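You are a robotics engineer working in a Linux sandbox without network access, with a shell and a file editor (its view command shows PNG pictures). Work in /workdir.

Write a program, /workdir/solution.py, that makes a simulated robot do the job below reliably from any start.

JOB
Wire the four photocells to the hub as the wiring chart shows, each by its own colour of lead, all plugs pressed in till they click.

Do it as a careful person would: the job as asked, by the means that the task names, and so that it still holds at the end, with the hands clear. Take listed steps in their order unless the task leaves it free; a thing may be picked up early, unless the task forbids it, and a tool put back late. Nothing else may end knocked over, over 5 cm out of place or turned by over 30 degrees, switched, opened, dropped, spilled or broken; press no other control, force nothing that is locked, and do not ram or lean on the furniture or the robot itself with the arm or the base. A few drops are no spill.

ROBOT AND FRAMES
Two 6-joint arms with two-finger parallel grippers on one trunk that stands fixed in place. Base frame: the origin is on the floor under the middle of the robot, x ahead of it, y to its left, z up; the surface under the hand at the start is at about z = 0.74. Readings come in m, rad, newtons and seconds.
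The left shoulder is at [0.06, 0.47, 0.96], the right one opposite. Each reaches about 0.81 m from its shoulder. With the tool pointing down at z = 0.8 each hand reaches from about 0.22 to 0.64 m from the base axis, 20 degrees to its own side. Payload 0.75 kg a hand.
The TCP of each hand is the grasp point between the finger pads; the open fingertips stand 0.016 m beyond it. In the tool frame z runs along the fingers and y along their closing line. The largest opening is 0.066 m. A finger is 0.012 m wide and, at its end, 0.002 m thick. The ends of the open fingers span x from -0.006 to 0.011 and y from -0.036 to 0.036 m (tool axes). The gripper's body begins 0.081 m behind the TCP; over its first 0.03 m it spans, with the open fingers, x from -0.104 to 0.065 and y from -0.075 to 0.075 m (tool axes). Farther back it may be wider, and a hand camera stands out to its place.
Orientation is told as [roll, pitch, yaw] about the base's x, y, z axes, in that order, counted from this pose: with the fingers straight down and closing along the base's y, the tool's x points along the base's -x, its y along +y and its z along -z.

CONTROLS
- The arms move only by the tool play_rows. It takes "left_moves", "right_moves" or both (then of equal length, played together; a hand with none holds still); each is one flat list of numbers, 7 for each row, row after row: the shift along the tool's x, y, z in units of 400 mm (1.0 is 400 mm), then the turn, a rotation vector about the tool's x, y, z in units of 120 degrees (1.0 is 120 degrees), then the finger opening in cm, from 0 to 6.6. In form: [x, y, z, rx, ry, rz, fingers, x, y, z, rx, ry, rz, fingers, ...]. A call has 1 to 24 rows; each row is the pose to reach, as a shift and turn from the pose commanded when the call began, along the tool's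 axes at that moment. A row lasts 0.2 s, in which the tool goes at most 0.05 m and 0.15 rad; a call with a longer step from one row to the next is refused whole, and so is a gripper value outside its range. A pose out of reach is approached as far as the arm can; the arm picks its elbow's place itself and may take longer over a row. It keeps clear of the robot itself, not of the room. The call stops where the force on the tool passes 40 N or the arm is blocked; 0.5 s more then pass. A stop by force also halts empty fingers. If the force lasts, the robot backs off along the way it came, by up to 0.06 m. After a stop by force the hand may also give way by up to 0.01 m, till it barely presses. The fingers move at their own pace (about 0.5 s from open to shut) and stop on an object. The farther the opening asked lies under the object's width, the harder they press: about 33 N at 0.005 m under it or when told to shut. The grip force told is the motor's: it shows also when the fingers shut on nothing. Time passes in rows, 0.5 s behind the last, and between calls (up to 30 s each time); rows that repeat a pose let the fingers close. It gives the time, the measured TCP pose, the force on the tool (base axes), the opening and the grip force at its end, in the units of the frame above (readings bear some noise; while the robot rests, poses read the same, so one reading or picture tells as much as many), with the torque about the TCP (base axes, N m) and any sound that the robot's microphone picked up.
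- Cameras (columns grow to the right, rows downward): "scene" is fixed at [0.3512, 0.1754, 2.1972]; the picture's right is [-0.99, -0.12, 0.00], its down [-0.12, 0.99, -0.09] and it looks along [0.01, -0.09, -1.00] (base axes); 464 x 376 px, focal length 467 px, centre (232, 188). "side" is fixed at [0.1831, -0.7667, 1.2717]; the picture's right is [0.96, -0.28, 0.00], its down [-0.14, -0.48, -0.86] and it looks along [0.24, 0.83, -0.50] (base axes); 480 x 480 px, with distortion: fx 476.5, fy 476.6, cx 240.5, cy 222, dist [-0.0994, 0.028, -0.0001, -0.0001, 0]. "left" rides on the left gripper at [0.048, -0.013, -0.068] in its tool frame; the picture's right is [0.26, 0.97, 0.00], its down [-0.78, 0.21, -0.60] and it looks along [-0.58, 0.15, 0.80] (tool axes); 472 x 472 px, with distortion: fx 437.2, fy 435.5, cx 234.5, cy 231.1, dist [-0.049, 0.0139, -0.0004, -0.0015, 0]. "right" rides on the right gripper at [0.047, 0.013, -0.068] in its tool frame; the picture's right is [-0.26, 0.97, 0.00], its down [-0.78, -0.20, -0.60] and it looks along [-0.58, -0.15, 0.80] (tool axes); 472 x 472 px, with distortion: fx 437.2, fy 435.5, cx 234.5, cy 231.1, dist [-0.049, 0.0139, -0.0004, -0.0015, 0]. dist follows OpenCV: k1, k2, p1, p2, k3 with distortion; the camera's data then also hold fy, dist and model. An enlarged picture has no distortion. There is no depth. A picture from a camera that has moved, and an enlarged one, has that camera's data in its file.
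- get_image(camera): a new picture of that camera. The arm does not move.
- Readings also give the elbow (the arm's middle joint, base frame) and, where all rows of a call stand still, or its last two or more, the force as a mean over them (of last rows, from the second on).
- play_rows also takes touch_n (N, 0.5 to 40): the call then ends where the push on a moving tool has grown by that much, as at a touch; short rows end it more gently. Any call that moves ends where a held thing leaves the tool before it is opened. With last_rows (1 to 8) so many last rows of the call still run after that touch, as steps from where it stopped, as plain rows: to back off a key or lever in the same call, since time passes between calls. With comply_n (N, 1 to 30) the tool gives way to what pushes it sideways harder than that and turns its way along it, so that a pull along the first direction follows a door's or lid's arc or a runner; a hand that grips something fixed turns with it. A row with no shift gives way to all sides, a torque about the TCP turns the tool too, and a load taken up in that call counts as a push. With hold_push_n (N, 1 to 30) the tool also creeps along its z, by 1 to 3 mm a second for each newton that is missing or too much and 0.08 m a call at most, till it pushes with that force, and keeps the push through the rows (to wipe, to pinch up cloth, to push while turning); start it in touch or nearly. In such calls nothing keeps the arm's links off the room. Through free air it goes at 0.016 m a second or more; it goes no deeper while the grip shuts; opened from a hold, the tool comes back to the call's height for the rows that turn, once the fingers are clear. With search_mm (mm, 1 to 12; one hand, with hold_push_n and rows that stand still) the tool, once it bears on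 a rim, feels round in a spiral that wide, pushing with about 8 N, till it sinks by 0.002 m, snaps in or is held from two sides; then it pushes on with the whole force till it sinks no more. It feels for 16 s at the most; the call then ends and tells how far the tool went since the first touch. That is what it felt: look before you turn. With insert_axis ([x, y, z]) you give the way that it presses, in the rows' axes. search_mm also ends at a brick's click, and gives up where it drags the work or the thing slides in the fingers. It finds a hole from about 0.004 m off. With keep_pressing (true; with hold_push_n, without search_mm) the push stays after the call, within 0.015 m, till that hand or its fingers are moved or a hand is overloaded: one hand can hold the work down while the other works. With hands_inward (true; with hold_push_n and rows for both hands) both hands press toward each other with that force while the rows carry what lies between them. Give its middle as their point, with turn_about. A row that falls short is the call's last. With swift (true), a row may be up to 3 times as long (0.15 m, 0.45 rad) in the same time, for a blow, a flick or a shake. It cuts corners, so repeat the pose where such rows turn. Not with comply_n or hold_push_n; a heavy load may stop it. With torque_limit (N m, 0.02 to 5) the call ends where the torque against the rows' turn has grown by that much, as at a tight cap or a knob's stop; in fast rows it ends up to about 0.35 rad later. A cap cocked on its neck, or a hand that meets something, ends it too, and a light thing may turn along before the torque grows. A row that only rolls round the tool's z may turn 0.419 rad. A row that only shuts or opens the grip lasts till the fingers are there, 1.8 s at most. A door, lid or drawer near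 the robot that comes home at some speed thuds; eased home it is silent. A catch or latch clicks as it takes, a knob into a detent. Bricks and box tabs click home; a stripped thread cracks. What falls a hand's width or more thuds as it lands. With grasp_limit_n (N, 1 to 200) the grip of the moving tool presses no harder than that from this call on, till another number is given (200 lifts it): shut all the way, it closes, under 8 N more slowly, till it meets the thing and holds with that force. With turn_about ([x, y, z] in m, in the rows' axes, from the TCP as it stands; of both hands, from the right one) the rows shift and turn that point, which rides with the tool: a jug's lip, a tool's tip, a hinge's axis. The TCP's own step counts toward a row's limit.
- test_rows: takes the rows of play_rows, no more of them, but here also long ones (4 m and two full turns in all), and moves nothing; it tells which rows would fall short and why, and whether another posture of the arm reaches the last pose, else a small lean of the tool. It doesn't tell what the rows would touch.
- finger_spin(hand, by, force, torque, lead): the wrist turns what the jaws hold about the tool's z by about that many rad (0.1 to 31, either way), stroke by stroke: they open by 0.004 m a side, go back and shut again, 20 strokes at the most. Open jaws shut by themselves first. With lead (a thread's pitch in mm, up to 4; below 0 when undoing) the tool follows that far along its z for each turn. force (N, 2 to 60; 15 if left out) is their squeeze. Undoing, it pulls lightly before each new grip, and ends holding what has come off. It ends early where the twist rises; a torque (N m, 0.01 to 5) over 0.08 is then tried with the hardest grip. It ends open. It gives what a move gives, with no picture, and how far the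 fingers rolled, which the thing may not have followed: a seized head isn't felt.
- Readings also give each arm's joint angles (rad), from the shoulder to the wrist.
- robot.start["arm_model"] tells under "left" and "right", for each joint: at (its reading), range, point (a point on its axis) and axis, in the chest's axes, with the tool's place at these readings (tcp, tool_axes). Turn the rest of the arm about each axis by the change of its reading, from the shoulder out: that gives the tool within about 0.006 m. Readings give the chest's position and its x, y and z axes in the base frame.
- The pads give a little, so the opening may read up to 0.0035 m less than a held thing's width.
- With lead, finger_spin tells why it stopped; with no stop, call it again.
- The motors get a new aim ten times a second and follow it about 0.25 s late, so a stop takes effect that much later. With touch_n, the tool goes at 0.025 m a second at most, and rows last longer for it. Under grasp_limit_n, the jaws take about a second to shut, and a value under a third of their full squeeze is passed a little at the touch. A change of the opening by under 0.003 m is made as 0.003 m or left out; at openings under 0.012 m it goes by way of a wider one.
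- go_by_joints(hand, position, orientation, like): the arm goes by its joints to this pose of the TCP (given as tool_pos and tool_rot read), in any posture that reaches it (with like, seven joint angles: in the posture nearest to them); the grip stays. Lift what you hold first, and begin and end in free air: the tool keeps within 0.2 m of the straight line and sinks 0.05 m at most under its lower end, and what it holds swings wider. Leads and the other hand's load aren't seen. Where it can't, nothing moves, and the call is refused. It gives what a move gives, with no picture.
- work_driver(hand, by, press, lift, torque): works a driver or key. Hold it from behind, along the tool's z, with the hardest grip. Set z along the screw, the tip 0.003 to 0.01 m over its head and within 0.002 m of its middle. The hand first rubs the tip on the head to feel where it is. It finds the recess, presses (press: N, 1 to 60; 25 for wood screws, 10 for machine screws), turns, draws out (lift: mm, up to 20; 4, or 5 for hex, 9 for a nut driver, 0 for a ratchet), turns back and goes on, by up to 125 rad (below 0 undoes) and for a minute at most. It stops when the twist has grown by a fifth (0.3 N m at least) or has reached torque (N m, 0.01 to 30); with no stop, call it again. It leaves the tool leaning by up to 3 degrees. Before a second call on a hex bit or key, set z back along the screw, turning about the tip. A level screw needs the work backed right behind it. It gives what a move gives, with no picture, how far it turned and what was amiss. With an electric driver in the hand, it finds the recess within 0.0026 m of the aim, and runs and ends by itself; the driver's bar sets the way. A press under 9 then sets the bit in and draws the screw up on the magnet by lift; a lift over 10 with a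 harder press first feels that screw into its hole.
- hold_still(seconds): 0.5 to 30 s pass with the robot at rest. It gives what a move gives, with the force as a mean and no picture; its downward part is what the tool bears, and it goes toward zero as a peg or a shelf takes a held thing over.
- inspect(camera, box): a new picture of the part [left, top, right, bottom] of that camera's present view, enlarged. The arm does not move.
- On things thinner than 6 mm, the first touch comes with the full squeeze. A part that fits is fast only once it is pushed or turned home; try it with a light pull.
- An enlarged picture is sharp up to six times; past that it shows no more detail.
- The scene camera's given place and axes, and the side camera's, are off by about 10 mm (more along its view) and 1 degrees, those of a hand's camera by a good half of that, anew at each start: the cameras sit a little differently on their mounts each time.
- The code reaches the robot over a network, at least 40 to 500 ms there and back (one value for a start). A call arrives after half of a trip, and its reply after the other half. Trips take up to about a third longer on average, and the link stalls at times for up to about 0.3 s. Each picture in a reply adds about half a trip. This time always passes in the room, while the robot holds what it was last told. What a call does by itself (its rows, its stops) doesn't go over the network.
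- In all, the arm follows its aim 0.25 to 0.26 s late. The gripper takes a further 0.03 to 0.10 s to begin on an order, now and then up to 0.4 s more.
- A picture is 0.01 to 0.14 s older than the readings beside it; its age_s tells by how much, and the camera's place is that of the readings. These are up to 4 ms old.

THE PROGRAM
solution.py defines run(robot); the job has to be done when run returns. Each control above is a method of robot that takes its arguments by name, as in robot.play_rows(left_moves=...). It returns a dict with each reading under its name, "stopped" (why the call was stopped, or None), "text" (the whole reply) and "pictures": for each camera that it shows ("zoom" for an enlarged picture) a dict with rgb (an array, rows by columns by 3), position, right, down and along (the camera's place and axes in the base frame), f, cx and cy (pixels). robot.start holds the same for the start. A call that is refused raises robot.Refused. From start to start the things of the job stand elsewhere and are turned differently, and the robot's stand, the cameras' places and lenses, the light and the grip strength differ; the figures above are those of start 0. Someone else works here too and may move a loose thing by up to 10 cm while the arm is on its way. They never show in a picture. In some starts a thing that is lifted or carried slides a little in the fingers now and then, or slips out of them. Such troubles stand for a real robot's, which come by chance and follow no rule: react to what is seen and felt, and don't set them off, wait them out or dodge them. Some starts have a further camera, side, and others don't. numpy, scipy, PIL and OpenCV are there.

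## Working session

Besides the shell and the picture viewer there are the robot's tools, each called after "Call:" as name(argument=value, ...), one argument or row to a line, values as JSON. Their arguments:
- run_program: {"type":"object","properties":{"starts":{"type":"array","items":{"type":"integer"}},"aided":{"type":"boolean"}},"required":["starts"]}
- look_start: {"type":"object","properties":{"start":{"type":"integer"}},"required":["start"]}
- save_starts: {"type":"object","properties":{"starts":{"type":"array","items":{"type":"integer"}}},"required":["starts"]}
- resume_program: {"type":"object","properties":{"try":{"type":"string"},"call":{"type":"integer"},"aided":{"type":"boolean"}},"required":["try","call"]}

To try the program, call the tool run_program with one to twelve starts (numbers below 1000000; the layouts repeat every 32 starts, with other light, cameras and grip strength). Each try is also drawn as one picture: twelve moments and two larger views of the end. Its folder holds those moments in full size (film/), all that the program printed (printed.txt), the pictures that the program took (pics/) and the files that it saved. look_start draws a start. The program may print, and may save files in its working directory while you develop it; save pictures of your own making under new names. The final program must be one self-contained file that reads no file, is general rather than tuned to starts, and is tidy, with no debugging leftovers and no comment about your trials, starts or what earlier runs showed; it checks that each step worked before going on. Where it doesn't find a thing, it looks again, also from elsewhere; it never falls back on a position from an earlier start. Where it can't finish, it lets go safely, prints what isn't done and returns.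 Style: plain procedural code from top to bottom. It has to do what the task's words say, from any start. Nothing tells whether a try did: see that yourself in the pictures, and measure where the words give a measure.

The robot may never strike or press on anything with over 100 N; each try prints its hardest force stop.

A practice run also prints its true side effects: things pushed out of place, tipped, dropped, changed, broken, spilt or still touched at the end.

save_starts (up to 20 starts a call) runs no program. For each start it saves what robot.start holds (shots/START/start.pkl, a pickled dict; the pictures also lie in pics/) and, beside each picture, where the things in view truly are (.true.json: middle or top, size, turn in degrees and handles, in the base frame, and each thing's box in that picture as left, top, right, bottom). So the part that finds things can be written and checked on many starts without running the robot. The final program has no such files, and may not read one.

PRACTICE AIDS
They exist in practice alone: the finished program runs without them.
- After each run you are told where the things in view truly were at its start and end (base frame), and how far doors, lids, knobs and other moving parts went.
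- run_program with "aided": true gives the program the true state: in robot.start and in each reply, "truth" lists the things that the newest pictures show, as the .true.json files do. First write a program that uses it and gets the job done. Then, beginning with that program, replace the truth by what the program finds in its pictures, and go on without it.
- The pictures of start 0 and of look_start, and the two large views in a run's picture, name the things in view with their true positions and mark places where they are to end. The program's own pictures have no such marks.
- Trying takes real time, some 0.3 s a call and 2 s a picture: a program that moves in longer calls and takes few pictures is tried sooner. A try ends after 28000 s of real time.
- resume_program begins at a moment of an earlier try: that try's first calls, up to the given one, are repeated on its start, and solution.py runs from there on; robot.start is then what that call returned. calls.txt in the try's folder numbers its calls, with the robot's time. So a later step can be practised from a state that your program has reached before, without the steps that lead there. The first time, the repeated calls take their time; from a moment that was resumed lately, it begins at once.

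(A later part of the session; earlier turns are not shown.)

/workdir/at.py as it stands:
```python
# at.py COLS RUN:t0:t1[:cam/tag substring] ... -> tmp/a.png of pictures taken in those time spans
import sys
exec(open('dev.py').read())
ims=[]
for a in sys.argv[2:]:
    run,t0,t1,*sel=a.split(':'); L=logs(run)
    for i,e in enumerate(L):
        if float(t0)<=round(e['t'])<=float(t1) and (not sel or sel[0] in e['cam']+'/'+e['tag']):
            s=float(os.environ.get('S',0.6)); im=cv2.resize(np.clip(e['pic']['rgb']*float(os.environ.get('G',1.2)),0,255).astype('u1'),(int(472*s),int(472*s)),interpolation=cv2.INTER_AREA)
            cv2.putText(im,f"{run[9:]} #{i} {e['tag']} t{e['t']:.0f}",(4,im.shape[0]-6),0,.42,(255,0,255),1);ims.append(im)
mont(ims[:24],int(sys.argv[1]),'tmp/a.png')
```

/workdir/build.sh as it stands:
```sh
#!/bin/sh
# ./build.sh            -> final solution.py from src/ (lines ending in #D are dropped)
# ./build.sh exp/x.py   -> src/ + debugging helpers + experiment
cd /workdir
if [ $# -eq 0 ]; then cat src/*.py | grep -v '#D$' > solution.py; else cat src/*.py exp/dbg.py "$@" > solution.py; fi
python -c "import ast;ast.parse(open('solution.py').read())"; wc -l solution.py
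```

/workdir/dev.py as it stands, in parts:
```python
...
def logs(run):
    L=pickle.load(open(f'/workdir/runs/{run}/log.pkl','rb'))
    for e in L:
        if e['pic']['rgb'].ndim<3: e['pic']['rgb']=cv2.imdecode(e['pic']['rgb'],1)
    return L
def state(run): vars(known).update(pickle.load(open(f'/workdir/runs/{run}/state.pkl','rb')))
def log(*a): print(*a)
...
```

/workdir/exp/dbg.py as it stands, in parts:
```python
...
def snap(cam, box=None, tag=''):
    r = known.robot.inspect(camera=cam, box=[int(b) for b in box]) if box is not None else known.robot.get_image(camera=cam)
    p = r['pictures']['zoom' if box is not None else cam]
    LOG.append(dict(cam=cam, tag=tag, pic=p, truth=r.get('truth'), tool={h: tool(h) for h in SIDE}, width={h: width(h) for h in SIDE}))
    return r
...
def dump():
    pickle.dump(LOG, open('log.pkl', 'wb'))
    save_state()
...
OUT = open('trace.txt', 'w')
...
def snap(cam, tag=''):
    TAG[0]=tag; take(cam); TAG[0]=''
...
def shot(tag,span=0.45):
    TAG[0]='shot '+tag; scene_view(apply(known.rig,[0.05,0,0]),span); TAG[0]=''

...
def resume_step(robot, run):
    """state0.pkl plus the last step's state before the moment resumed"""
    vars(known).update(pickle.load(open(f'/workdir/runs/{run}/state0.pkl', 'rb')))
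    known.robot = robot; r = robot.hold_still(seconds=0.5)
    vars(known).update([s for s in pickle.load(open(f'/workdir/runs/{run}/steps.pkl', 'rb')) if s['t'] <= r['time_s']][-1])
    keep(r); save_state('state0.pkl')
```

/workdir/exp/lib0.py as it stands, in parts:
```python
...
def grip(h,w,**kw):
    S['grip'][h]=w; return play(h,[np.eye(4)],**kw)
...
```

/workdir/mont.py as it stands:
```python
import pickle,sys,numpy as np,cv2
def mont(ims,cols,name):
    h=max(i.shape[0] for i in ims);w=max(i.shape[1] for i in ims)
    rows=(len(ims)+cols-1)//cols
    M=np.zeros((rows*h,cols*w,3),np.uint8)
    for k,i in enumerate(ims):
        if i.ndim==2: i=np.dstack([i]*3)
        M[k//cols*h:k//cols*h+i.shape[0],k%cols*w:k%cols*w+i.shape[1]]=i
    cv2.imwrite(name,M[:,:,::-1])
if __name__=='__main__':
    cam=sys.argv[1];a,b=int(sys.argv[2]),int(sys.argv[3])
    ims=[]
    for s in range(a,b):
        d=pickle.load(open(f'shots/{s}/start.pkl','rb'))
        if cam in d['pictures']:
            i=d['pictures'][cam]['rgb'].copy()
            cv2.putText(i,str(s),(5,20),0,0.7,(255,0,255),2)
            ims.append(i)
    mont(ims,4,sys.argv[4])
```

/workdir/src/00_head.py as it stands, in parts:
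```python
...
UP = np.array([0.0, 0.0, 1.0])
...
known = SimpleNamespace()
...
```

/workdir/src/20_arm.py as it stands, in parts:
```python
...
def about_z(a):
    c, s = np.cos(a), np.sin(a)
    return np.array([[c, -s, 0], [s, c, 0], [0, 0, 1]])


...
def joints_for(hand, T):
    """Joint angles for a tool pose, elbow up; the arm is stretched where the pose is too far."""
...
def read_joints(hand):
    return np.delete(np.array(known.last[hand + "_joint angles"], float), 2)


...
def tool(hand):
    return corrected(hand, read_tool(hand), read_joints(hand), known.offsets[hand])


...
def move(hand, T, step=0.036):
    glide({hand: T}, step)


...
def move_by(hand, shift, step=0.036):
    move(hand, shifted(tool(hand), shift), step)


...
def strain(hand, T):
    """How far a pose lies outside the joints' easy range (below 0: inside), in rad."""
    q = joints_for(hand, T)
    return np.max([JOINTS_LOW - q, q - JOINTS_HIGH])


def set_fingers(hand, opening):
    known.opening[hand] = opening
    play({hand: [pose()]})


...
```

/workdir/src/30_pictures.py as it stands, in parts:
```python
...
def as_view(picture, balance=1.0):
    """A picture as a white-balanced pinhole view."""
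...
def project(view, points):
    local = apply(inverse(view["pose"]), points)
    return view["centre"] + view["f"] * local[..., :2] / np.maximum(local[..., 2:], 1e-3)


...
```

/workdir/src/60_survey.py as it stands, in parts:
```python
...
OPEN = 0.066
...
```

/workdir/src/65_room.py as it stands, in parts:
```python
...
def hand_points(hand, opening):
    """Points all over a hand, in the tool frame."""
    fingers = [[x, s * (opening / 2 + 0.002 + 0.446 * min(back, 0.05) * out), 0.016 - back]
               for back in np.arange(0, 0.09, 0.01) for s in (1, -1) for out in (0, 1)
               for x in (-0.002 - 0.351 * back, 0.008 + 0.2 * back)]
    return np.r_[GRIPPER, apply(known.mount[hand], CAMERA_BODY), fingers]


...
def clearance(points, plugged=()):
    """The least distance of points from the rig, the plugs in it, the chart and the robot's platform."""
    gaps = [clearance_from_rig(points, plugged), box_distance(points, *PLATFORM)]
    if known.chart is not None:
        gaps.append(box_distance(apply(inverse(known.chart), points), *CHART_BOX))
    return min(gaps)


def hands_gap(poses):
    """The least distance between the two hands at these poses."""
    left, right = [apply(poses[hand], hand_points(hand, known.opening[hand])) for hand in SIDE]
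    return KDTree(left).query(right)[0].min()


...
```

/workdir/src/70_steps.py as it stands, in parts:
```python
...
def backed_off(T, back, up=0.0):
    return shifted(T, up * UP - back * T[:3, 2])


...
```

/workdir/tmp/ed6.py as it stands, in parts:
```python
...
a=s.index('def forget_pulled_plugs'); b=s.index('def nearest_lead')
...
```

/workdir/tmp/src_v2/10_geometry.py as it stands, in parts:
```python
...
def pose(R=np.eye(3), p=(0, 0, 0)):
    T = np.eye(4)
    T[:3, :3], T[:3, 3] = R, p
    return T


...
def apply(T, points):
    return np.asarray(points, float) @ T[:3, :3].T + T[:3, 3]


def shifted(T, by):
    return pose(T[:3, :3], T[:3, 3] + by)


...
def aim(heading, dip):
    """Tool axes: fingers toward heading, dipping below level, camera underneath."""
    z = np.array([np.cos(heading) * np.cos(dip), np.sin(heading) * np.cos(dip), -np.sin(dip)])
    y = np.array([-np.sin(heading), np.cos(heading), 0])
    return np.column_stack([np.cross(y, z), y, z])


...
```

View /workdir/tmp/a.png

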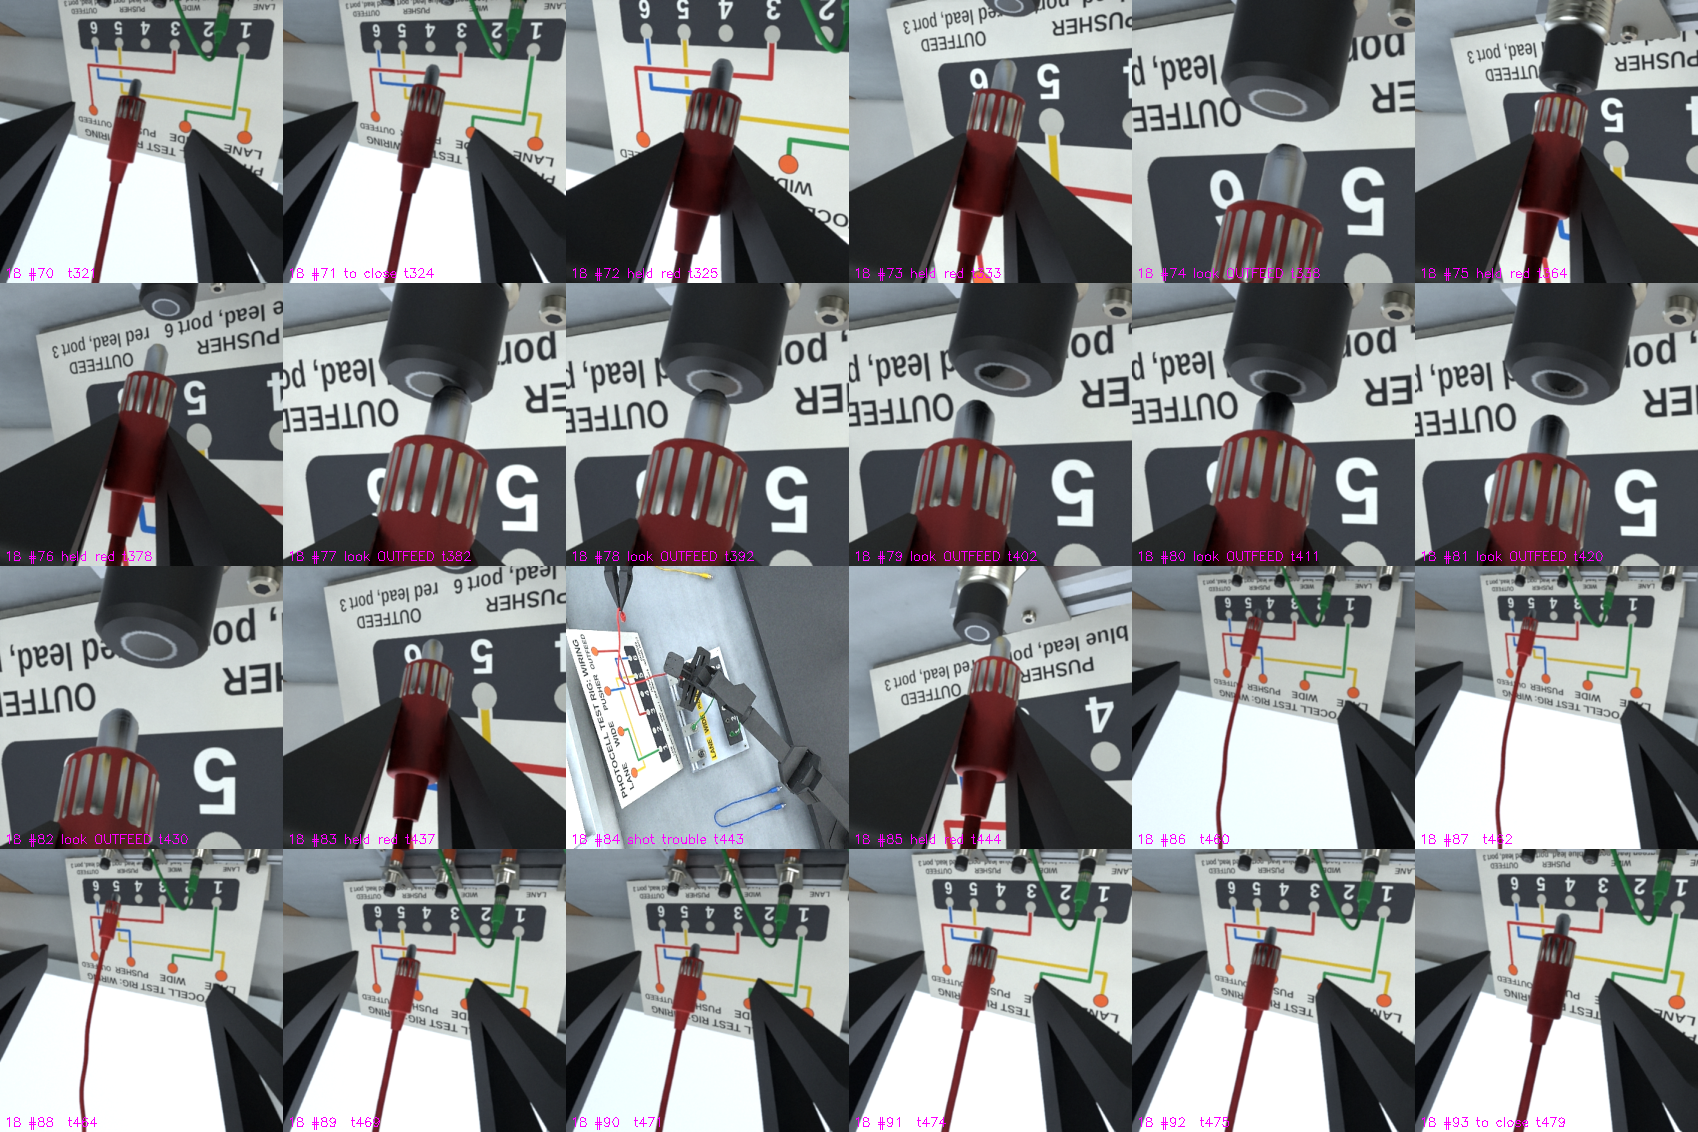

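```bash
cd /workdir && cat > pstat.py <<'E'
# pstat.py RUN... : first press of each plug_in: posture, drift, outcome
import sys,re
exec(open('dev.py').read())
rows=[]
for run in sys.argv[1:]:
  for d in sorted(glob.glob(f'runs/{run}_start*')):
    try: L=pickle.load(open(d+'/log.pkl','rb'))
    except Exception: continue
    cur=None
    for l in open(d+'/trace.txt'):
        w=l.split()
        if len(w)<3: continue
        if w[1:3]==['plug','in']:
            cur=dict(run=d[5:],t=int(w[0]),hand=w[3],sock=' '.join(w[4:-2]),h=float(w[-2]),r=float(w[-1]),p=[],done=False); rows.append(cur)
        elif cur and not cur['done']:
            if w[1]=='press':
                v=[float(x) for x in re.findall(r'-?\d+\.?\d*',l.split('press')[1])]; cur['p'].append(v); cur['tp']=int(w[0])
            elif w[1]=='CLICK': cur['done']='ok'
            elif w[1] in('no','TROUBLE'): cur['done']='FAIL'
    for c in rows:
        if c['run']==d[5:] and c['p']:
            e=[e for e in L if e['tag'].startswith('look') and e['t']>=c['t']][0]; c['q']=joints_for(c['hand'],e['tool'][c['hand']])
rows=[c for c in rows if c['p']]
for c in sorted(rows,key=lambda c:c['q'][2]):
    p=np.array(c['p']); k=-2 if c['done']=='ok' and len(p)>1 else -1; dr=about_z(np.radians(c['h']))[:2,:2].T@p[k,1:3]
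    if c['q'][2]<1.0 or c['done']!='ok' or np.hypot(*dr)>3: print(c['run'][1:],c['t'],c['hand'][0],c['sock'],int(c['h']),c['r'],'elbow %.2f q5 %.2f'%(c['q'][2],c['q'][4]),'F',int(p[-1,0]),'drift',dr.round(1),c['done'])
for lo,hi in((0,.7),(.7,.85),(.85,1),(1,1.3),(1.3,1.6),(1.6,3)):
    S=[c for c in rows if lo<=c['q'][2]<hi]; D=np.array([about_z(np.radians(c['h']))[:2,:2].T@np.array(c['p'])[-2 if c['done']=='ok' and len(c['p'])>1 else -1,1:3] for c in S])
    if S: print(lo,hi,len(S),'fail',sum(c['done']!='ok' for c in S),'F',np.mean([c['p'][-1][0] for c in S]).round(1),'drift',D.mean(0).round(1),D.std(0).round(1))
E
python pstat.py 025 029
```

```text
25_start8 116 l OUTFEED -35 0.362 elbow 0.84 q5 0.53 F 20 drift [-0.7  0.3] ok
29_start13 161 l OUTFEED -30 0.459 elbow 0.87 q5 0.57 F 17 drift [-3.2  1.5] ok
29_start18 887 l OUTFEED -35 0.441 elbow 0.88 q5 0.54 F 20 drift [-1.2  0.5] FAIL
29_start18 325 l OUTFEED -40 0.499 elbow 0.92 q5 0.48 F 20 drift [-4.8 -1.3] FAIL
29_start18 480 l OUTFEED -40 0.492 elbow 0.96 q5 0.43 F 20 drift [-3.2 -0.4] FAIL
25_start10 1062 l port 5 -35 0.358 elbow 0.96 q5 0.48 F 17 drift [-1.8  1.8] ok
25_start3 115 l OUTFEED -30 0.487 elbow 0.98 q5 0.49 F 17 drift [-1.9  0.1] ok
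25_start6 131 l OUTFEED -30 0.531 elbow 0.99 q5 0.48 F 20 drift [0.1 0.4] ok
25_start10 348 r WIDE 5 0.676 elbow 1.12 q5 0.71 F 20 drift [-0.5 -0.4] FAIL
29_start20 391 r port 1 30 0.743 elbow 1.20 q5 0.65 F 17 drift [-3.  -0.6] ok
25_start1 300 r WIDE 80 0.672 elbow 1.27 q5 0.55 F 17 drift [-0.7 -3.8] ok
29_start13 545 r PUSHER 15 0.732 elbow 1.34 q5 0.60 F 20 drift [-2.4 -0.3] FAIL
25_start9 441 r PUSHER 15 0.733 elbow 1.44 q5 0.63 F 17 drift [ 0.3 -3.1] ok
25_start4 760 r port 5 90 0.399 elbow 1.95 q5 0.54 F 8 drift [-9.1  7.5] FAIL
25_start10 796 r port 6 70 0.768 elbow 2.03 q5 0.63 F 20 drift [-2.5 -0.9] FAIL
25_start0 308 l port 3 -75 0.778 elbow 2.04 q5 0.58 F 20 drift [-2.6  0.9] FAIL
25_start4 736 r port 5 90 0.396 elbow 2.22 q5 0.76 F 8 drift [ 0.  -1.2] FAIL
29_start19 698 l LANE -10 0.783 elbow 2.24 q5 0.57 F 20 drift [-4.3 -0.2] FAIL
25_start8 466 r port 6 25 0.66 elbow 2.24 q5 0.60 F 14 drift [-3.2 -2.3] ok
0.7 0.85 1 fail 0 F 20.0 drift [-0.7  0.3] [0. 0.]
0.85 1 7 fail 3 F 18.7 drift [-2.3  0.4] [1.5 1. ]
1 1.3 40 fail 1 F 15.0 drift [-0.4 -0. ] [0.6 0.8]
1.3 1.6 20 fail 1 F 14.9 drift [-0.3 -0.2] [0.8 0.9]
1.6 3 73 fail 5 F 15.2 drift [-0.8  0.1] [1.3 1.1]
```

```bash
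cd /workdir
python - <<'E'
import pickle
s=pickle.load(open('/workdir/shots/12/start.pkl','rb')); print(s['pictures'].keys())
E
cat > exp/e17.py <<'E'
def watch(tag, eye=None):
    snap('left', tag)
    if 'side' in known.lens: snap('side', tag)
def run(robot):
    try:
        resume_step(robot, '029_start12'); known.seated['PUSHER']='blue'
        known.opening['right']=0; known.opening['left']=0
        set_fingers('left', 0.05); known.grip['left']=None
        move('left', backed_off(tool('left'),0.08))
        known.opening['left']=OPEN
        c=tool('right')[:3,3]+[-0.08,0,0]
        def view_from(heading,dip,d):
            R=aim(heading,dip); T=pose(R,c-d*R[:,2]); log('view',strain('left',T), clearance(apply(T,hand_points('left',OPEN))), hands_gap({'left':T,'right':tool('right')})); move('left',T)
        view_from(-1.35,0.5,0.17); watch('in')
        shot('in',0.35)
        set_fingers('right',0.024); watch('open')
        for k in range(3):
            move('right',backed_off(tool('right'),0.023),0.02); log('back',k,tool('right')[:3,3],known.last['right_ft_force']); watch(f'back{k}')
        for k in range(3):
            move_by('right',0.02*UP,0.01); log('up',k,tool('right')[:3,3],known.last['right_ft_force']); watch(f'up{k}')
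        shot('end',0.35)
    except Exception as e:
        import traceback; traceback.print_exc(file=OUT); print('FAILED',repr(e))
    finally:
        dump()
E
./build.sh exp/e17.py; awk '$1>=478 && $1<=484' runs/029_start12/calls.txt
```

```text
dict_keys(['scene', 'right', 'left', 'side'])
1809 solution.py
478 818.1 s play_rows
479 821.4 s play_rows
480 824.5 s play_rows
481 827.7 s play_rows
482 829.7 s play_rows
483 831.0 s play_rows
484 832.8 s play_rows
```

Call:
resume_program(
  try="029_start12",
  call=482,
)

```text
start 12: the program ran to its end; ended at 859 s after 29 calls; force stops 0; side effects: yellow cell lead is still touched; blue cell lead is still touched; picture: runs/030_start12/film.png
truly, at the start (base frame, m): yellow lead middle [0.414, -0.465, 0.743]; yellow plug middle [0.301, -0.405, 0.746], turned -107.0 degrees; yellow plug middle [0.287, -0.451, 0.746], turned -107.0 degrees; green lead middle [0.4, 0.259, 0.743]; green plug middle [0.277, 0.222, 0.746], turned -63.0 degrees; green plug middle [0.299, 0.18, 0.746], turned -63.0 degrees; blue lead middle [0.44, 0.421, 0.743]; blue plug middle [0.317, 0.387, 0.746], turned -63.0 degrees; blue plug middle [0.338, 0.344, 0.746], turned -63.0 degrees; red lead middle [0.396, -0.264, 0.743]; red plug middle [0.269, -0.26, 0.746], turned -81.0 degrees; red plug middle [0.276, -0.307, 0.746], turned -81.0 degrees; wiring chart middle [0.653, -0.105, 0.873], turned -98.0 degrees
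truly, at the end (base frame, m): yellow lead middle [0.353, -0.058, 0.919]; yellow plug middle [0.461, 0.04, 0.838], turned -93.0 degrees; yellow plug middle [0.348, -0.127, 0.802], turned -64.0 degrees; green lead middle [0.353, -0.01, 0.828]; green plug middle [0.461, -0.033, 0.839], turned 50.0 degrees; green plug middle [0.35, 0.025, 0.801], turned -2.0 degrees; blue lead middle [0.349, -0.088, 0.931]; blue plug middle [0.462, -0.107, 0.837], turned 49.0 degrees; blue plug middle [0.303, -0.084, 0.81], turned 171.0 degrees; red lead middle [0.436, -0.1, 0.831]; red plug middle [0.351, -0.051, 0.802], turned 73.0 degrees; red plug middle [0.462, -0.181, 0.837], turned -80.0 degrees; wiring chart middle [0.653, -0.105, 0.873], turned -98.0 degrees
```

```bash
cd /workdir && cat runs/030_start12/trace.txt; S=0.85 G=1.5 python at.py 4 030_start12:0:2000:left 030_start12:0:2000:shot 030_start12:0:835:side 030_start12:856:2000:side
```

```text
834 view -0.197 0.12 0.07
843 back 0 [ 0.4333 -0.1127  0.8556] [5.7, 5.5, -6.0]
846 back 1 [ 0.4151 -0.1122  0.8698] [4.9, 5.9, -4.9]
848 back 2 [ 0.3972 -0.1133  0.885 ] [4.2, 6.3, -4.6]
851 up 0 [ 0.3964 -0.1139  0.9044] [1.6, -0.1, -5.6]
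854 up 1 [ 0.3961 -0.1172  0.9152] [3.7, 1.3, -13.5]
857 up 2 [ 0.3993 -0.1246  0.922 ] [8.0, 3.9, -24.3]
```

View /workdir/tmp/a.png

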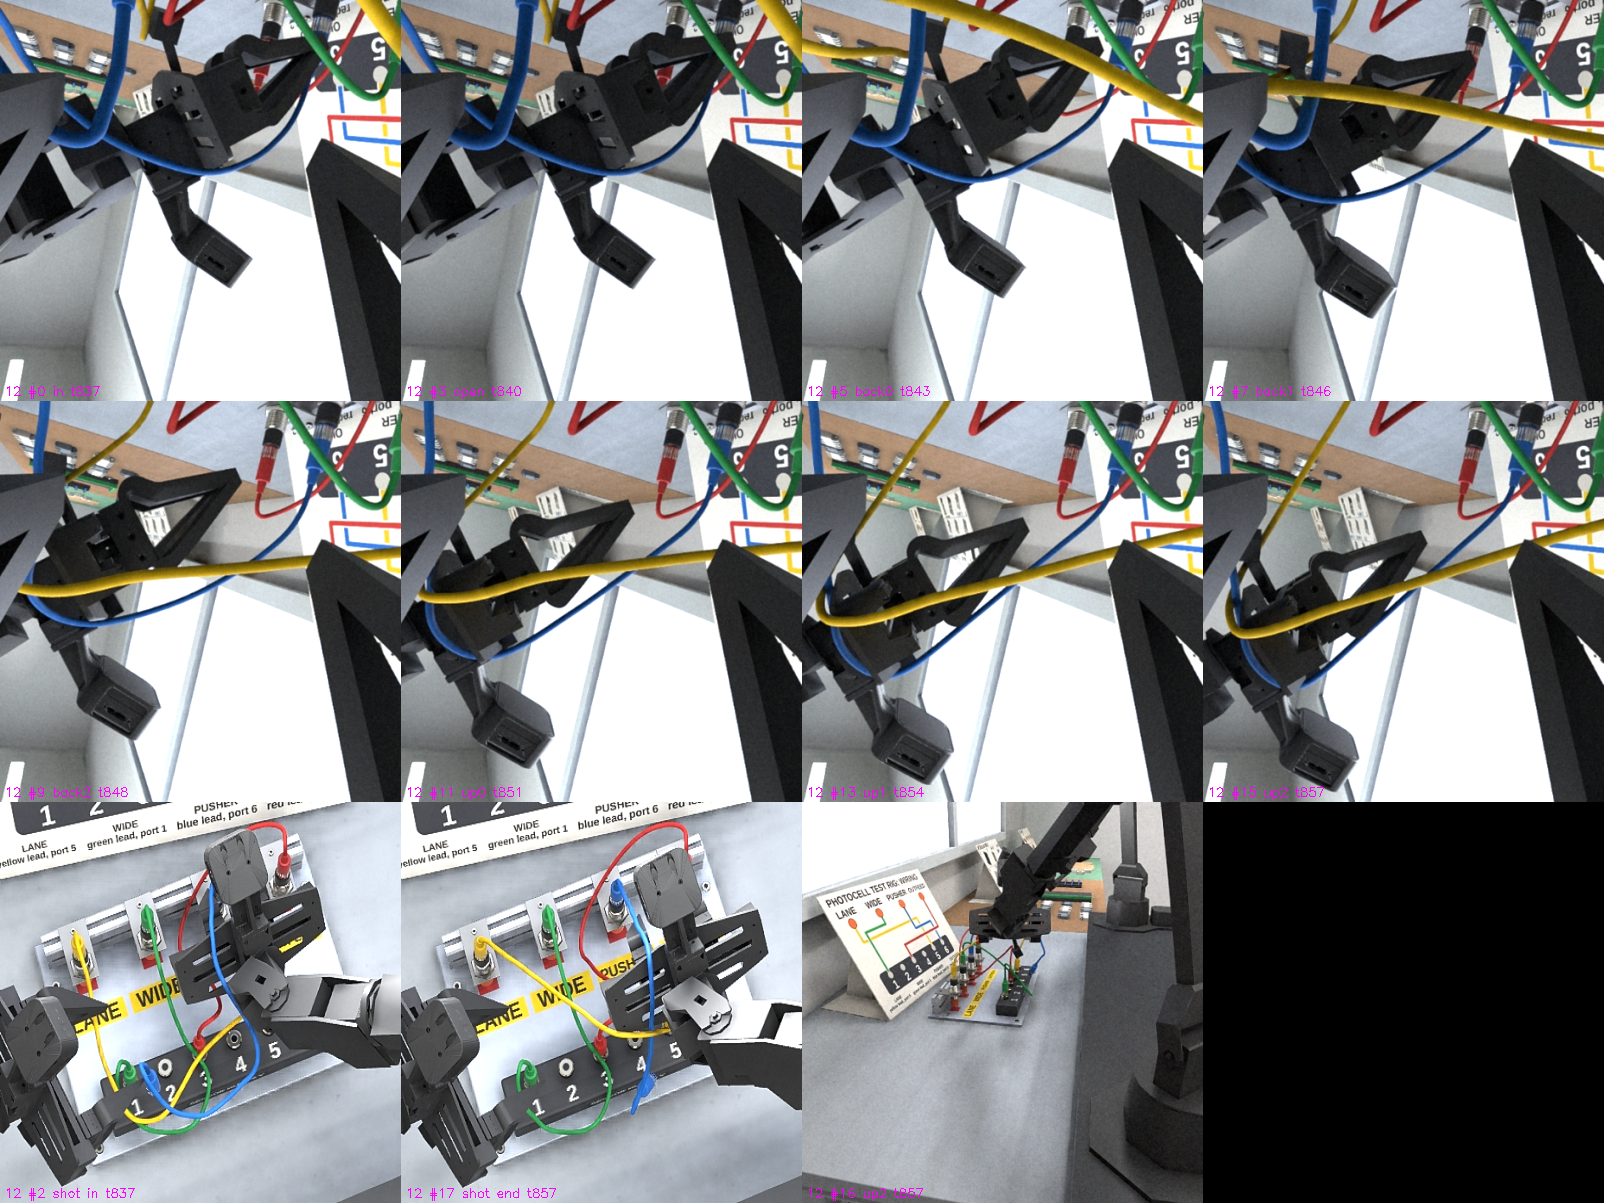

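```bash
cd /workdir
cat > exp/e17.py <<'E'
def F(tag): log(tag,tool('right')[:3,3],known.last['right_ft_force'],known.last['right_wrist_torque'])
def run(robot):
    try:
        resume_step(robot, '029_start12'); known.seated['PUSHER']='blue'
        known.opening['right']=0; known.opening['left']=0
        set_fingers('right',0.024)
        move('right',backed_off(tool('right'),0.02),0.02); F('back')
        for k in range(7):
            move_by('right',0.02*UP,0.01); F('up')
            if k%2==0: shot('up',0.35)
            if known.last['right_ft_force'][2]<-18: break
    except Exception as e:
        import traceback; traceback.print_exc(file=OUT); print('FAILED',repr(e))
    finally:
        dump()
E
./build.sh exp/e17.py
```

```text
1799 solution.py
```

Call:
resume_program(
  try="029_start12",
  call=482,
)

```text
start 12: the program ran to its end; ended at 847 s after 14 calls; force stops 0; side effects: yellow cell lead is still touched; blue cell lead is still touched; picture: runs/031_start12/film.png
truly, at the start (base frame, m): yellow lead middle [0.414, -0.465, 0.743]; yellow plug middle [0.301, -0.405, 0.746], turned -107.0 degrees; yellow plug middle [0.287, -0.451, 0.746], turned -107.0 degrees; green lead middle [0.4, 0.259, 0.743]; green plug middle [0.277, 0.222, 0.746], turned -63.0 degrees; green plug middle [0.299, 0.18, 0.746], turned -63.0 degrees; blue lead middle [0.44, 0.421, 0.743]; blue plug middle [0.317, 0.387, 0.746], turned -63.0 degrees; blue plug middle [0.338, 0.344, 0.746], turned -63.0 degrees; red lead middle [0.396, -0.264, 0.743]; red plug middle [0.269, -0.26, 0.746], turned -81.0 degrees; red plug middle [0.276, -0.307, 0.746], turned -81.0 degrees; wiring chart middle [0.653, -0.105, 0.873], turned -98.0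 degrees
truly, at the end (base frame, m): yellow lead middle [0.371, -0.058, 0.956]; yellow plug middle [0.461, 0.04, 0.838], turned -93.0 degrees; yellow plug middle [0.326, -0.134, 0.859], turned -107.0 degrees; green lead middle [0.353, -0.01, 0.828]; green plug middle [0.461, -0.033, 0.839], turned 50.0 degrees; green plug middle [0.35, 0.025, 0.801], turned -2.0 degrees; blue lead middle [0.452, -0.041, 1.013]; blue plug middle [0.462, -0.107, 0.837], turned 49.0 degrees; blue plug middle [0.522, 0.028, 1.039], turned 58.0 degrees; red lead middle [0.436, -0.1, 0.831]; red plug middle [0.351, -0.051, 0.802], turned 73.0 degrees; wiring chart middle [0.653, -0.105, 0.873], turned -98.0 degrees
```

```bash
cd /workdir && cat runs/031_start12/trace.txt; S=0.8 G=1.3 python at.py 4 031_start12:0:2000
```

```text
834 back [ 0.4353 -0.11    0.8522] [4.7, 5.9, -5.1] [0.1, -0.01, 0.08]
835 up [ 0.434  -0.1104  0.8727] [0.6, -0.8, -5.2] [0.08, -0.05, 0.06]
837 up [ 0.4338 -0.1103  0.8925] [0.4, -1.3, -5.6] [0.08, -0.06, 0.03]
839 up [ 0.4335 -0.1111  0.9124] [1.4, 0.8, -6.0] [0.12, -0.07, 0.02]
841 up [ 0.4339 -0.1109  0.9308] [0.9, 0.1, -7.3] [0.06, -0.13, -0.02]
842 up [ 0.4322 -0.114   0.9387] [3.3, 1.8, -14.3] [-0.08, -0.65, -0.18]
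844 HEARD pop STOP None
844 up [ 0.4328 -0.1117  0.9717] [0.3, -0.5, -3.0] [0.11, -0.01, 0.05]
846 up [ 0.432  -0.1108  0.9917] [1.1, 0.3, -4.7] [0.06, -0.09, 0.01]
```

View /workdir/tmp/a.png

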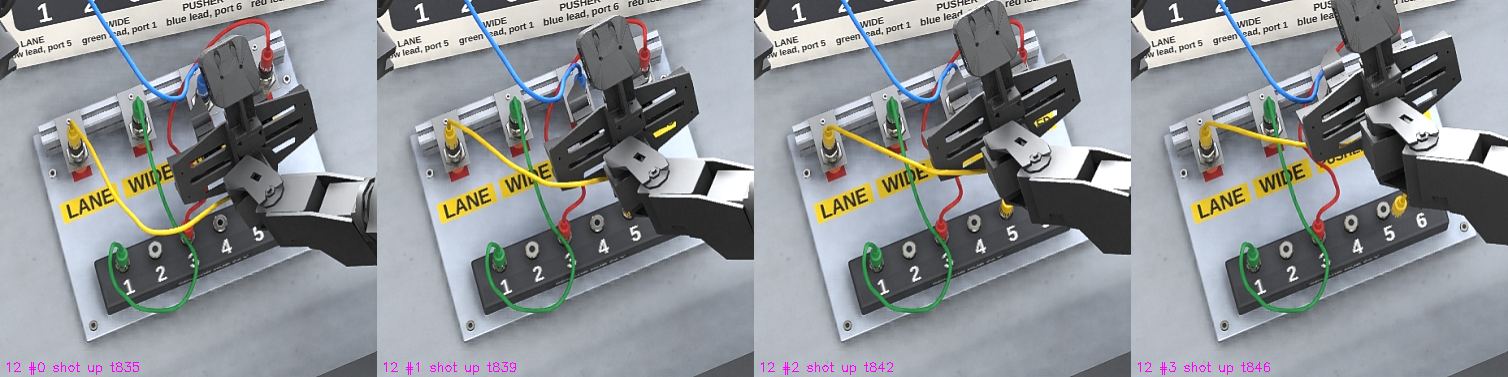

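```bash
cd /workdir && cat > tmp/v.py <<'E'
exec(open('dev.py').read())
state('030_start12'); L=logs('030_start12'); ims=[]
for i in (0,5,7):
    e=L[i]; v=as_view(e['pic']); v['pose']=e['tool']['left']@known.mount['left']
    im=np.clip(255*(v['rgb']/255)**0.5,0,255).astype('u1')[:236,:300]; k=2
    im=cv2.resize(im,None,fx=k,fy=k,interpolation=cv2.INTER_CUBIC)
    T=e['tool']['right']; M=known.mount['right']
    for p,c in [(M[:3,3],(255,0,0)),(apply(M,[0,0,-0.022]),(255,0,255)),([0,0,0],(0,255,0)),([0,0,-0.081],(0,255,0)),([0,0,-0.111],(0,255,0)),([0.048,0.013,-0.111],(0,255,255))]:
        cv2.circle(im,tuple((k*project(v,apply(T,p))).astype(int)),3,c,-1)
    ims.append(im)
print(known.mount['right'])
mont(ims,3,'tmp/a.png')
E
python tmp/v.py
```

```text
[[-0.262  -0.7684 -0.5839  0.0488]
 [ 0.9651 -0.2086 -0.1585  0.0173]
 [-0.     -0.605   0.7962 -0.0684]
 [ 0.      0.      0.      1.    ]]
```

View /workdir/tmp/a.png

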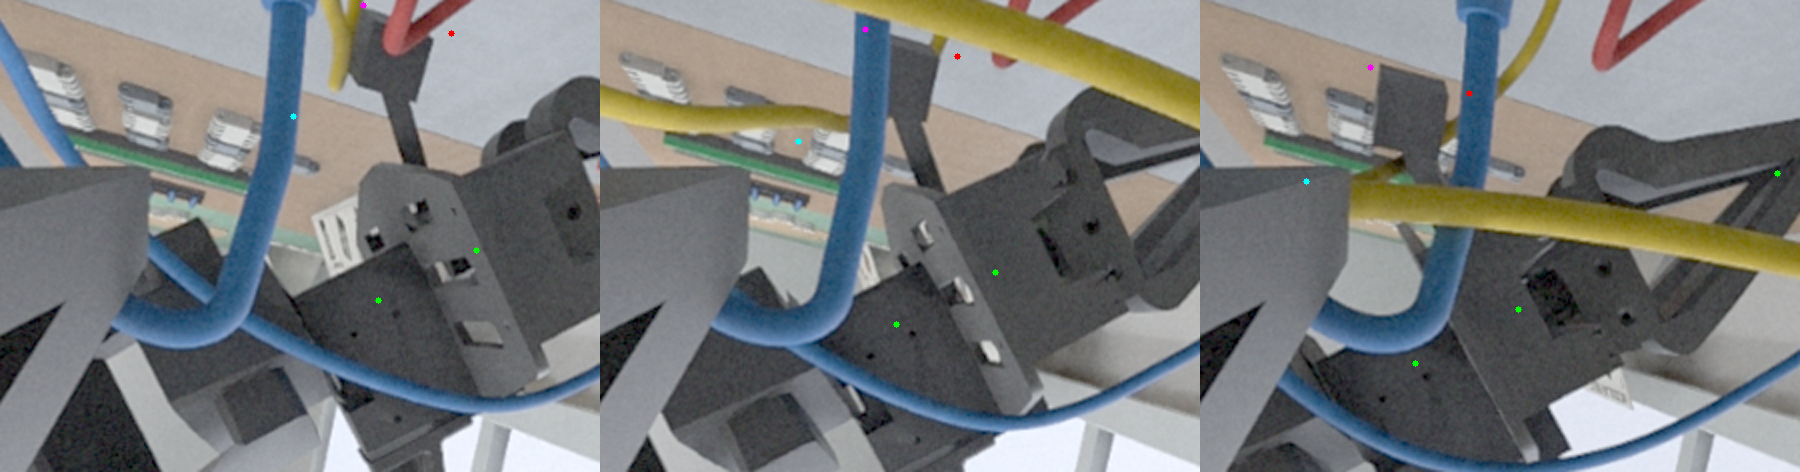

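```bash
cd /workdir
cat > exp/e17.py <<'E'
def F(tag): log(tag,tool('right')[:3,3],tool('right')[:3,2],known.last['right_ft_force'],known.last['right_wrist_torque'],read_joints('right'))
_pr=[None]
def feel(T,n):
    real=known.robot.play_rows
    class P:
        Refused=known.robot.Refused
        def play_rows(s,**k): return real(touch_n=n,**k)
    r=known.robot; known.robot=P()
    try: move('right',T,0.01); return True
    except Trouble as t: log(known.last['text'][:300]); return False
    finally: known.robot=r
def run(robot):
    try:
        resume_step(robot, '029_start12'); known.seated['PUSHER']='blue'
        known.opening['right']=0; known.opening['left']=0
        set_fingers('right',0.024); F('open'); T0=tool('right')
        ok=feel(shifted(T0,0.13*UP),5); F('up %s'%ok); shot('up',0.35)
        if ok:
            move('right',T0,0.02); F('down')
            move('right',backed_off(tool('right'),0.05),0.02); F('back'); shot('back',0.35)
            ok=feel(shifted(tool('right'),0.11*UP),5); F('up %s'%ok); shot('up',0.35)
        if not ok:
            move_by('right',-0.02*UP,0.01); F('eased')
            T=tool('right'); cam=np.array([0.048,0,-0.08]); c=apply(T,cam); h=np.arctan2(T[1,2],T[0,2])
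            for dip in (0.45,0.2,0,-0.2):
                R=aim(h,dip); G=pose(R,c-R@cam); log('strain',strain('right',G),clearance(apply(G,hand_points('right',0.024)),known.seated)); move('right',G,0.02); F('tilt')
            shot('tilted',0.35)
            ok=feel(shifted(tool('right'),0.07*UP),5); F('up %s'%ok); shot('up',0.35)
    except Exception as e:
        import traceback; traceback.print_exc(file=OUT); print('FAILED',repr(e))
    finally:
        dump()
E
./build.sh exp/e17.py
```

```text
1816 solution.py
```

Call:
resume_program(
  try="029_start12",
  call=482,
)

```text
start 12: the program ran to its end; ended at 847 s after 12 calls; force stops 0; side effects: yellow cell lead is still touched; blue cell lead is still touched; red cell lead is still touched; picture: runs/032_start12/film.png
truly, at the start (base frame, m): yellow lead middle [0.414, -0.465, 0.743]; yellow plug middle [0.301, -0.405, 0.746], turned -107.0 degrees; yellow plug middle [0.287, -0.451, 0.746], turned -107.0 degrees; green lead middle [0.4, 0.259, 0.743]; green plug middle [0.277, 0.222, 0.746], turned -63.0 degrees; green plug middle [0.299, 0.18, 0.746], turned -63.0 degrees; blue lead middle [0.44, 0.421, 0.743]; blue plug middle [0.317, 0.387, 0.746], turned -63.0 degrees; blue plug middle [0.338, 0.344, 0.746], turned -63.0 degrees; red lead middle [0.396, -0.264, 0.743]; red plug middle [0.269, -0.26, 0.746], turned -81.0 degrees; red plug middle [0.276, -0.307, 0.746], turned -81.0 degrees; wiring chart middle [0.653, -0.105, 0.873], turned -98.0 degrees
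truly, at the end (base frame, m): yellow lead middle [0.35, -0.011, 0.864]; yellow plug middle [0.462, 0.041, 0.837], turned -93.0 degrees; yellow plug middle [0.349, -0.127, 0.802], turned -64.0 degrees; green lead middle [0.353, -0.01, 0.828]; green plug middle [0.461, -0.033, 0.839], turned 50.0 degrees; green plug middle [0.35, 0.025, 0.801], turned -2.0 degrees; blue lead middle [0.453, -0.043, 1.013]; blue plug middle [0.462, -0.107, 0.837], turned 49.0 degrees; blue plug middle [0.522, 0.028, 1.04], turned 60.0 degrees; red lead middle [0.43, -0.099, 0.83]; red plug middle [0.35, -0.051, 0.802], turned 74.0 degrees; red plug middle [0.462, -0.181, 0.837], turned -80.0 degrees; wiring chart middle [0.653, -0.105, 0.873], turned -98.0 degrees
```

```bash
cd /workdir && cat runs/032_start12/trace.txt; S=0.8 G=1.3 python at.py 5 032_start12:0:2000
```

```text
832 open [ 0.4544 -0.1084  0.8474] [ 0.7661  0.0734 -0.6385] [-1.2, -2.1, 3.0] [0.0, -0.06, -0.04] [ 0.969  0.55   1.784 -1.398  0.654  1.995]
834 HEARD None STOP stopped in row 2 (right hand): the force on the tool changed by as much as was asked; the commanded pose now lies on the row's line, as far along as the tool got
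834 time_s: 834.5
left_tool_pos: [0.5216, 0.028, 1.0897]
left_tool_rot: [0.175, -1.278, -1.417]
left_ft_force: [-4.1, 2.2, -1.0]
left_wrist_torque: [-0.02, -0.08, 0.03]
left_width: 0.0018
left_grip_force: 32.9
left_joint angles: [0.579, 0.443, 0.0, 1.326, 1.349, 0.641, -1.567]
left_elbow: [0.212, 0.37, 
834 up False [ 0.4508 -0.1078  0.8501] [ 0.7612  0.0665 -0.6451] [-1.6, 0.1, 2.5] [-0.08, 0.0, -0.07] [ 0.976  0.541  1.784 -1.365  0.665  1.955]
836 eased [ 0.4484 -0.1105  0.8198] [ 0.7544  0.0596 -0.6537] [0.6, 0.7, 3.4] [-0.02, 0.08, 0.07] [ 0.977  0.604  1.791 -1.435  0.653  2.04 ]
836 strain -0.421 0.003
838 tilt [ 0.4491 -0.1133  0.8418] [ 0.8935  0.0656 -0.4442] [2.0, 0.5, 3.5] [-0.06, 0.12, 0.04] [ 1.026  0.616  1.868 -1.785  0.852  2.429]
838 strain -0.231 0.003
840 tilt [ 0.446  -0.1154  0.8681] [ 0.9782  0.0744 -0.194 ] [2.1, 0.4, 2.4] [-0.07, 0.13, 0.0] [ 1.065  0.656  1.918 -1.997  1.115  2.639]
840 strain -0.138 0.006
842 tilt [ 0.437  -0.1129  0.8838] [0.9969 0.0784 0.0007] [0.7, 1.4, 3.1] [-0.1, 0.21, -0.02] [ 1.096  0.714  1.92  -2.084  1.328  2.721]
842 strain -0.079 0.006
844 tilt [ 0.4255 -0.1134  0.9004] [0.9769 0.0781 0.1989] [-0.3, -3.0, 4.7] [-0.14, 0.17, -0.02] [ 1.114  0.777  1.913 -2.155  1.548  2.786]
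846 HEARD None STOP stopped in row 2 (right hand): the force on the tool changed by as much as was asked; the commanded pose now lies on the row's line, as far along as the tool got
846 time_s: 846.1
left_tool_pos: [0.522, 0.0276, 1.0902]
left_tool_rot: [0.178, -1.278, -1.423]
left_ft_force: [-2.4, 1.5, -0.7]
left_wrist_torque: [0.01, -0.07, 0.05]
left_width: 0.0018
left_grip_force: 33.4
left_joint angles: [0.579, 0.443, 0.0, 1.323, 1.349, 0.642, -1.566]
left_elbow: [0.2129, 0.3699
846 up False [ 0.4248 -0.114   0.9017] [0.9768 0.0778 0.1996] [-1.4, -2.8, 3.8] [-0.12, 0.12, 0.03] [ 1.114  0.773  1.918 -2.157  1.55   2.779]
```

View /workdir/tmp/a.png

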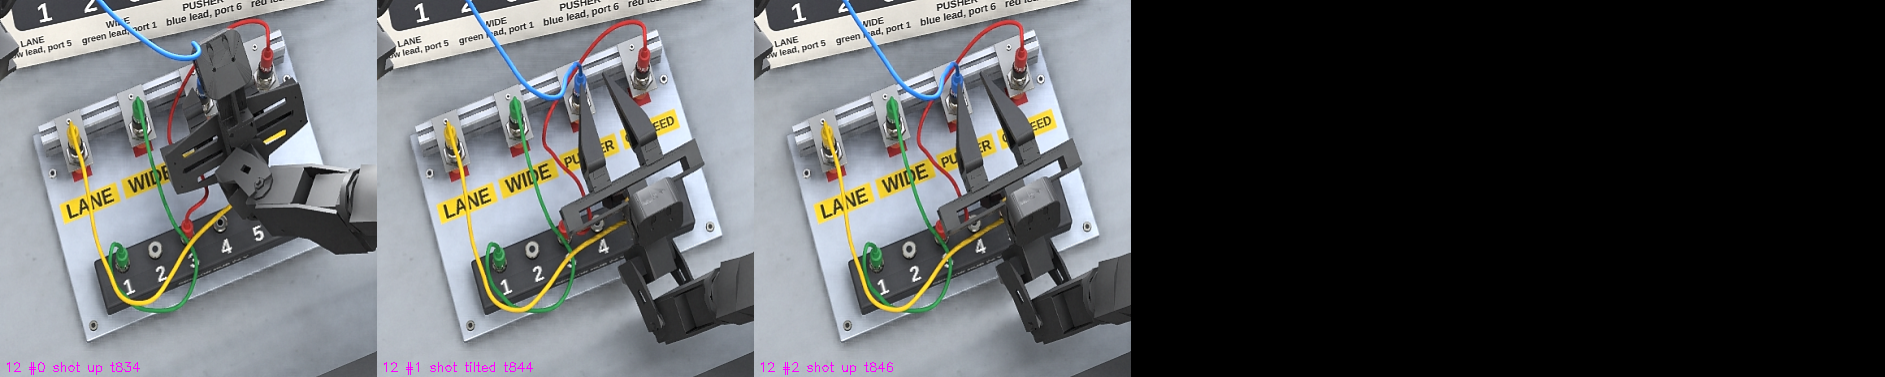

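```bash
cd /workdir && python - <<'E'
s=open('exp/e17.py').read()
s=s.replace("def feel(T,n):\n","def feel(T,n):\n    move_by('right',0.02*UP,0.01); F('lead-in')\n").replace("log(known.last['text'][:300]); ","")
open('exp/e17.py','w').write(s)
E
./build.sh exp/e17.py
```

```text
1817 solution.py
```

Call:
resume_program(
  try="029_start12",
  call=482,
)

```text
start 12: the program ran to its end; ended at 852 s after 11 calls; force stops 0; side effects: blue cell lead is still touched; picture: runs/033_start12/film.png
truly, at the start (base frame, m): yellow lead middle [0.414, -0.465, 0.743]; yellow plug middle [0.301, -0.405, 0.746], turned -107.0 degrees; yellow plug middle [0.287, -0.451, 0.746], turned -107.0 degrees; green lead middle [0.4, 0.259, 0.743]; green plug middle [0.277, 0.222, 0.746], turned -63.0 degrees; green plug middle [0.299, 0.18, 0.746], turned -63.0 degrees; blue lead middle [0.44, 0.421, 0.743]; blue plug middle [0.317, 0.387, 0.746], turned -63.0 degrees; blue plug middle [0.338, 0.344, 0.746], turned -63.0 degrees; red lead middle [0.396, -0.264, 0.743]; red plug middle [0.269, -0.26, 0.746], turned -81.0 degrees; red plug middle [0.276, -0.307, 0.746], turned -81.0 degrees; wiring chart middle [0.653, -0.105, 0.873], turned -98.0 degrees
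truly, at the end (base frame, m): yellow lead middle [0.355, -0.012, 0.873]; yellow plug middle [0.462, 0.041, 0.837], turned -93.0 degrees; yellow plug middle [0.35, -0.127, 0.802], turned -64.0 degrees; green lead middle [0.353, -0.01, 0.828]; green plug middle [0.461, -0.033, 0.839], turned 50.0 degrees; green plug middle [0.35, 0.025, 0.801], turned -2.0 degrees; blue lead middle [0.452, -0.041, 1.013]; blue plug middle [0.462, -0.107, 0.837], turned 49.0 degrees; blue plug middle [0.521, 0.028, 1.039], turned 58.0 degrees; red lead middle [0.436, -0.1, 0.831]; red plug middle [0.351, -0.051, 0.802], turned 73.0 degrees; wiring chart middle [0.653, -0.105, 0.873], turned -98.0 degrees
```

```bash
cd /workdir && cut -c1-180 runs/033_start12/trace.txt; S=0.7 G=1.3 python at.py 5 033_start12:0:2000
```

```text
832 open [ 0.4545 -0.1084  0.8474] [ 0.7659  0.075  -0.6385] [-1.1, -1.9, 3.0] [0.0, -0.06, -0.04] [ 0.969  0.55   1.784 -1.398  0.654  1.995]
834 lead-in [ 0.4529 -0.1115  0.8595] [ 0.76    0.062  -0.6469] [0.7, 0.0, -5.2] [0.11, -0.01, 0.08] [ 0.969  0.517  1.784 -1.332  0.667  1.908]
840 up True [ 0.4499 -0.1074  0.977 ] [ 0.7644  0.0736 -0.6406] [-0.1, -0.4, -4.4] [0.09, -0.07, 0.05] [ 0.979  0.307  1.677 -1.005  0.796  1.489]
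843 down [ 0.4545 -0.1033  0.8516] [ 0.769   0.0835 -0.6338] [-0.7, 0.6, 2.6] [-0.05, -0.03, -0.02] [ 0.974  0.548  1.773 -1.393  0.653  1.988]
844 back [ 0.4173 -0.1096  0.8817] [ 0.7674  0.0888 -0.6351] [4.7, 6.4, -5.0] [0.12, -0.02, 0.04] [ 1.04   0.417  1.878 -1.33   0.702  1.963]
846 lead-in [ 0.4173 -0.1099  0.9007] [ 0.7648  0.081  -0.6391] [0.7, -0.1, -5.1] [0.09, 0.05, 0.01] [ 1.04   0.379  1.861 -1.257  0.724  1.873]
851 up True [ 0.4168 -0.1103  0.9909] [ 0.7717  0.0852 -0.6302] [0.3, 0.6, -4.7] [0.1, -0.06, 0.05] [ 1.042  0.222  1.761 -1.025  0.833  1.55 ]
```

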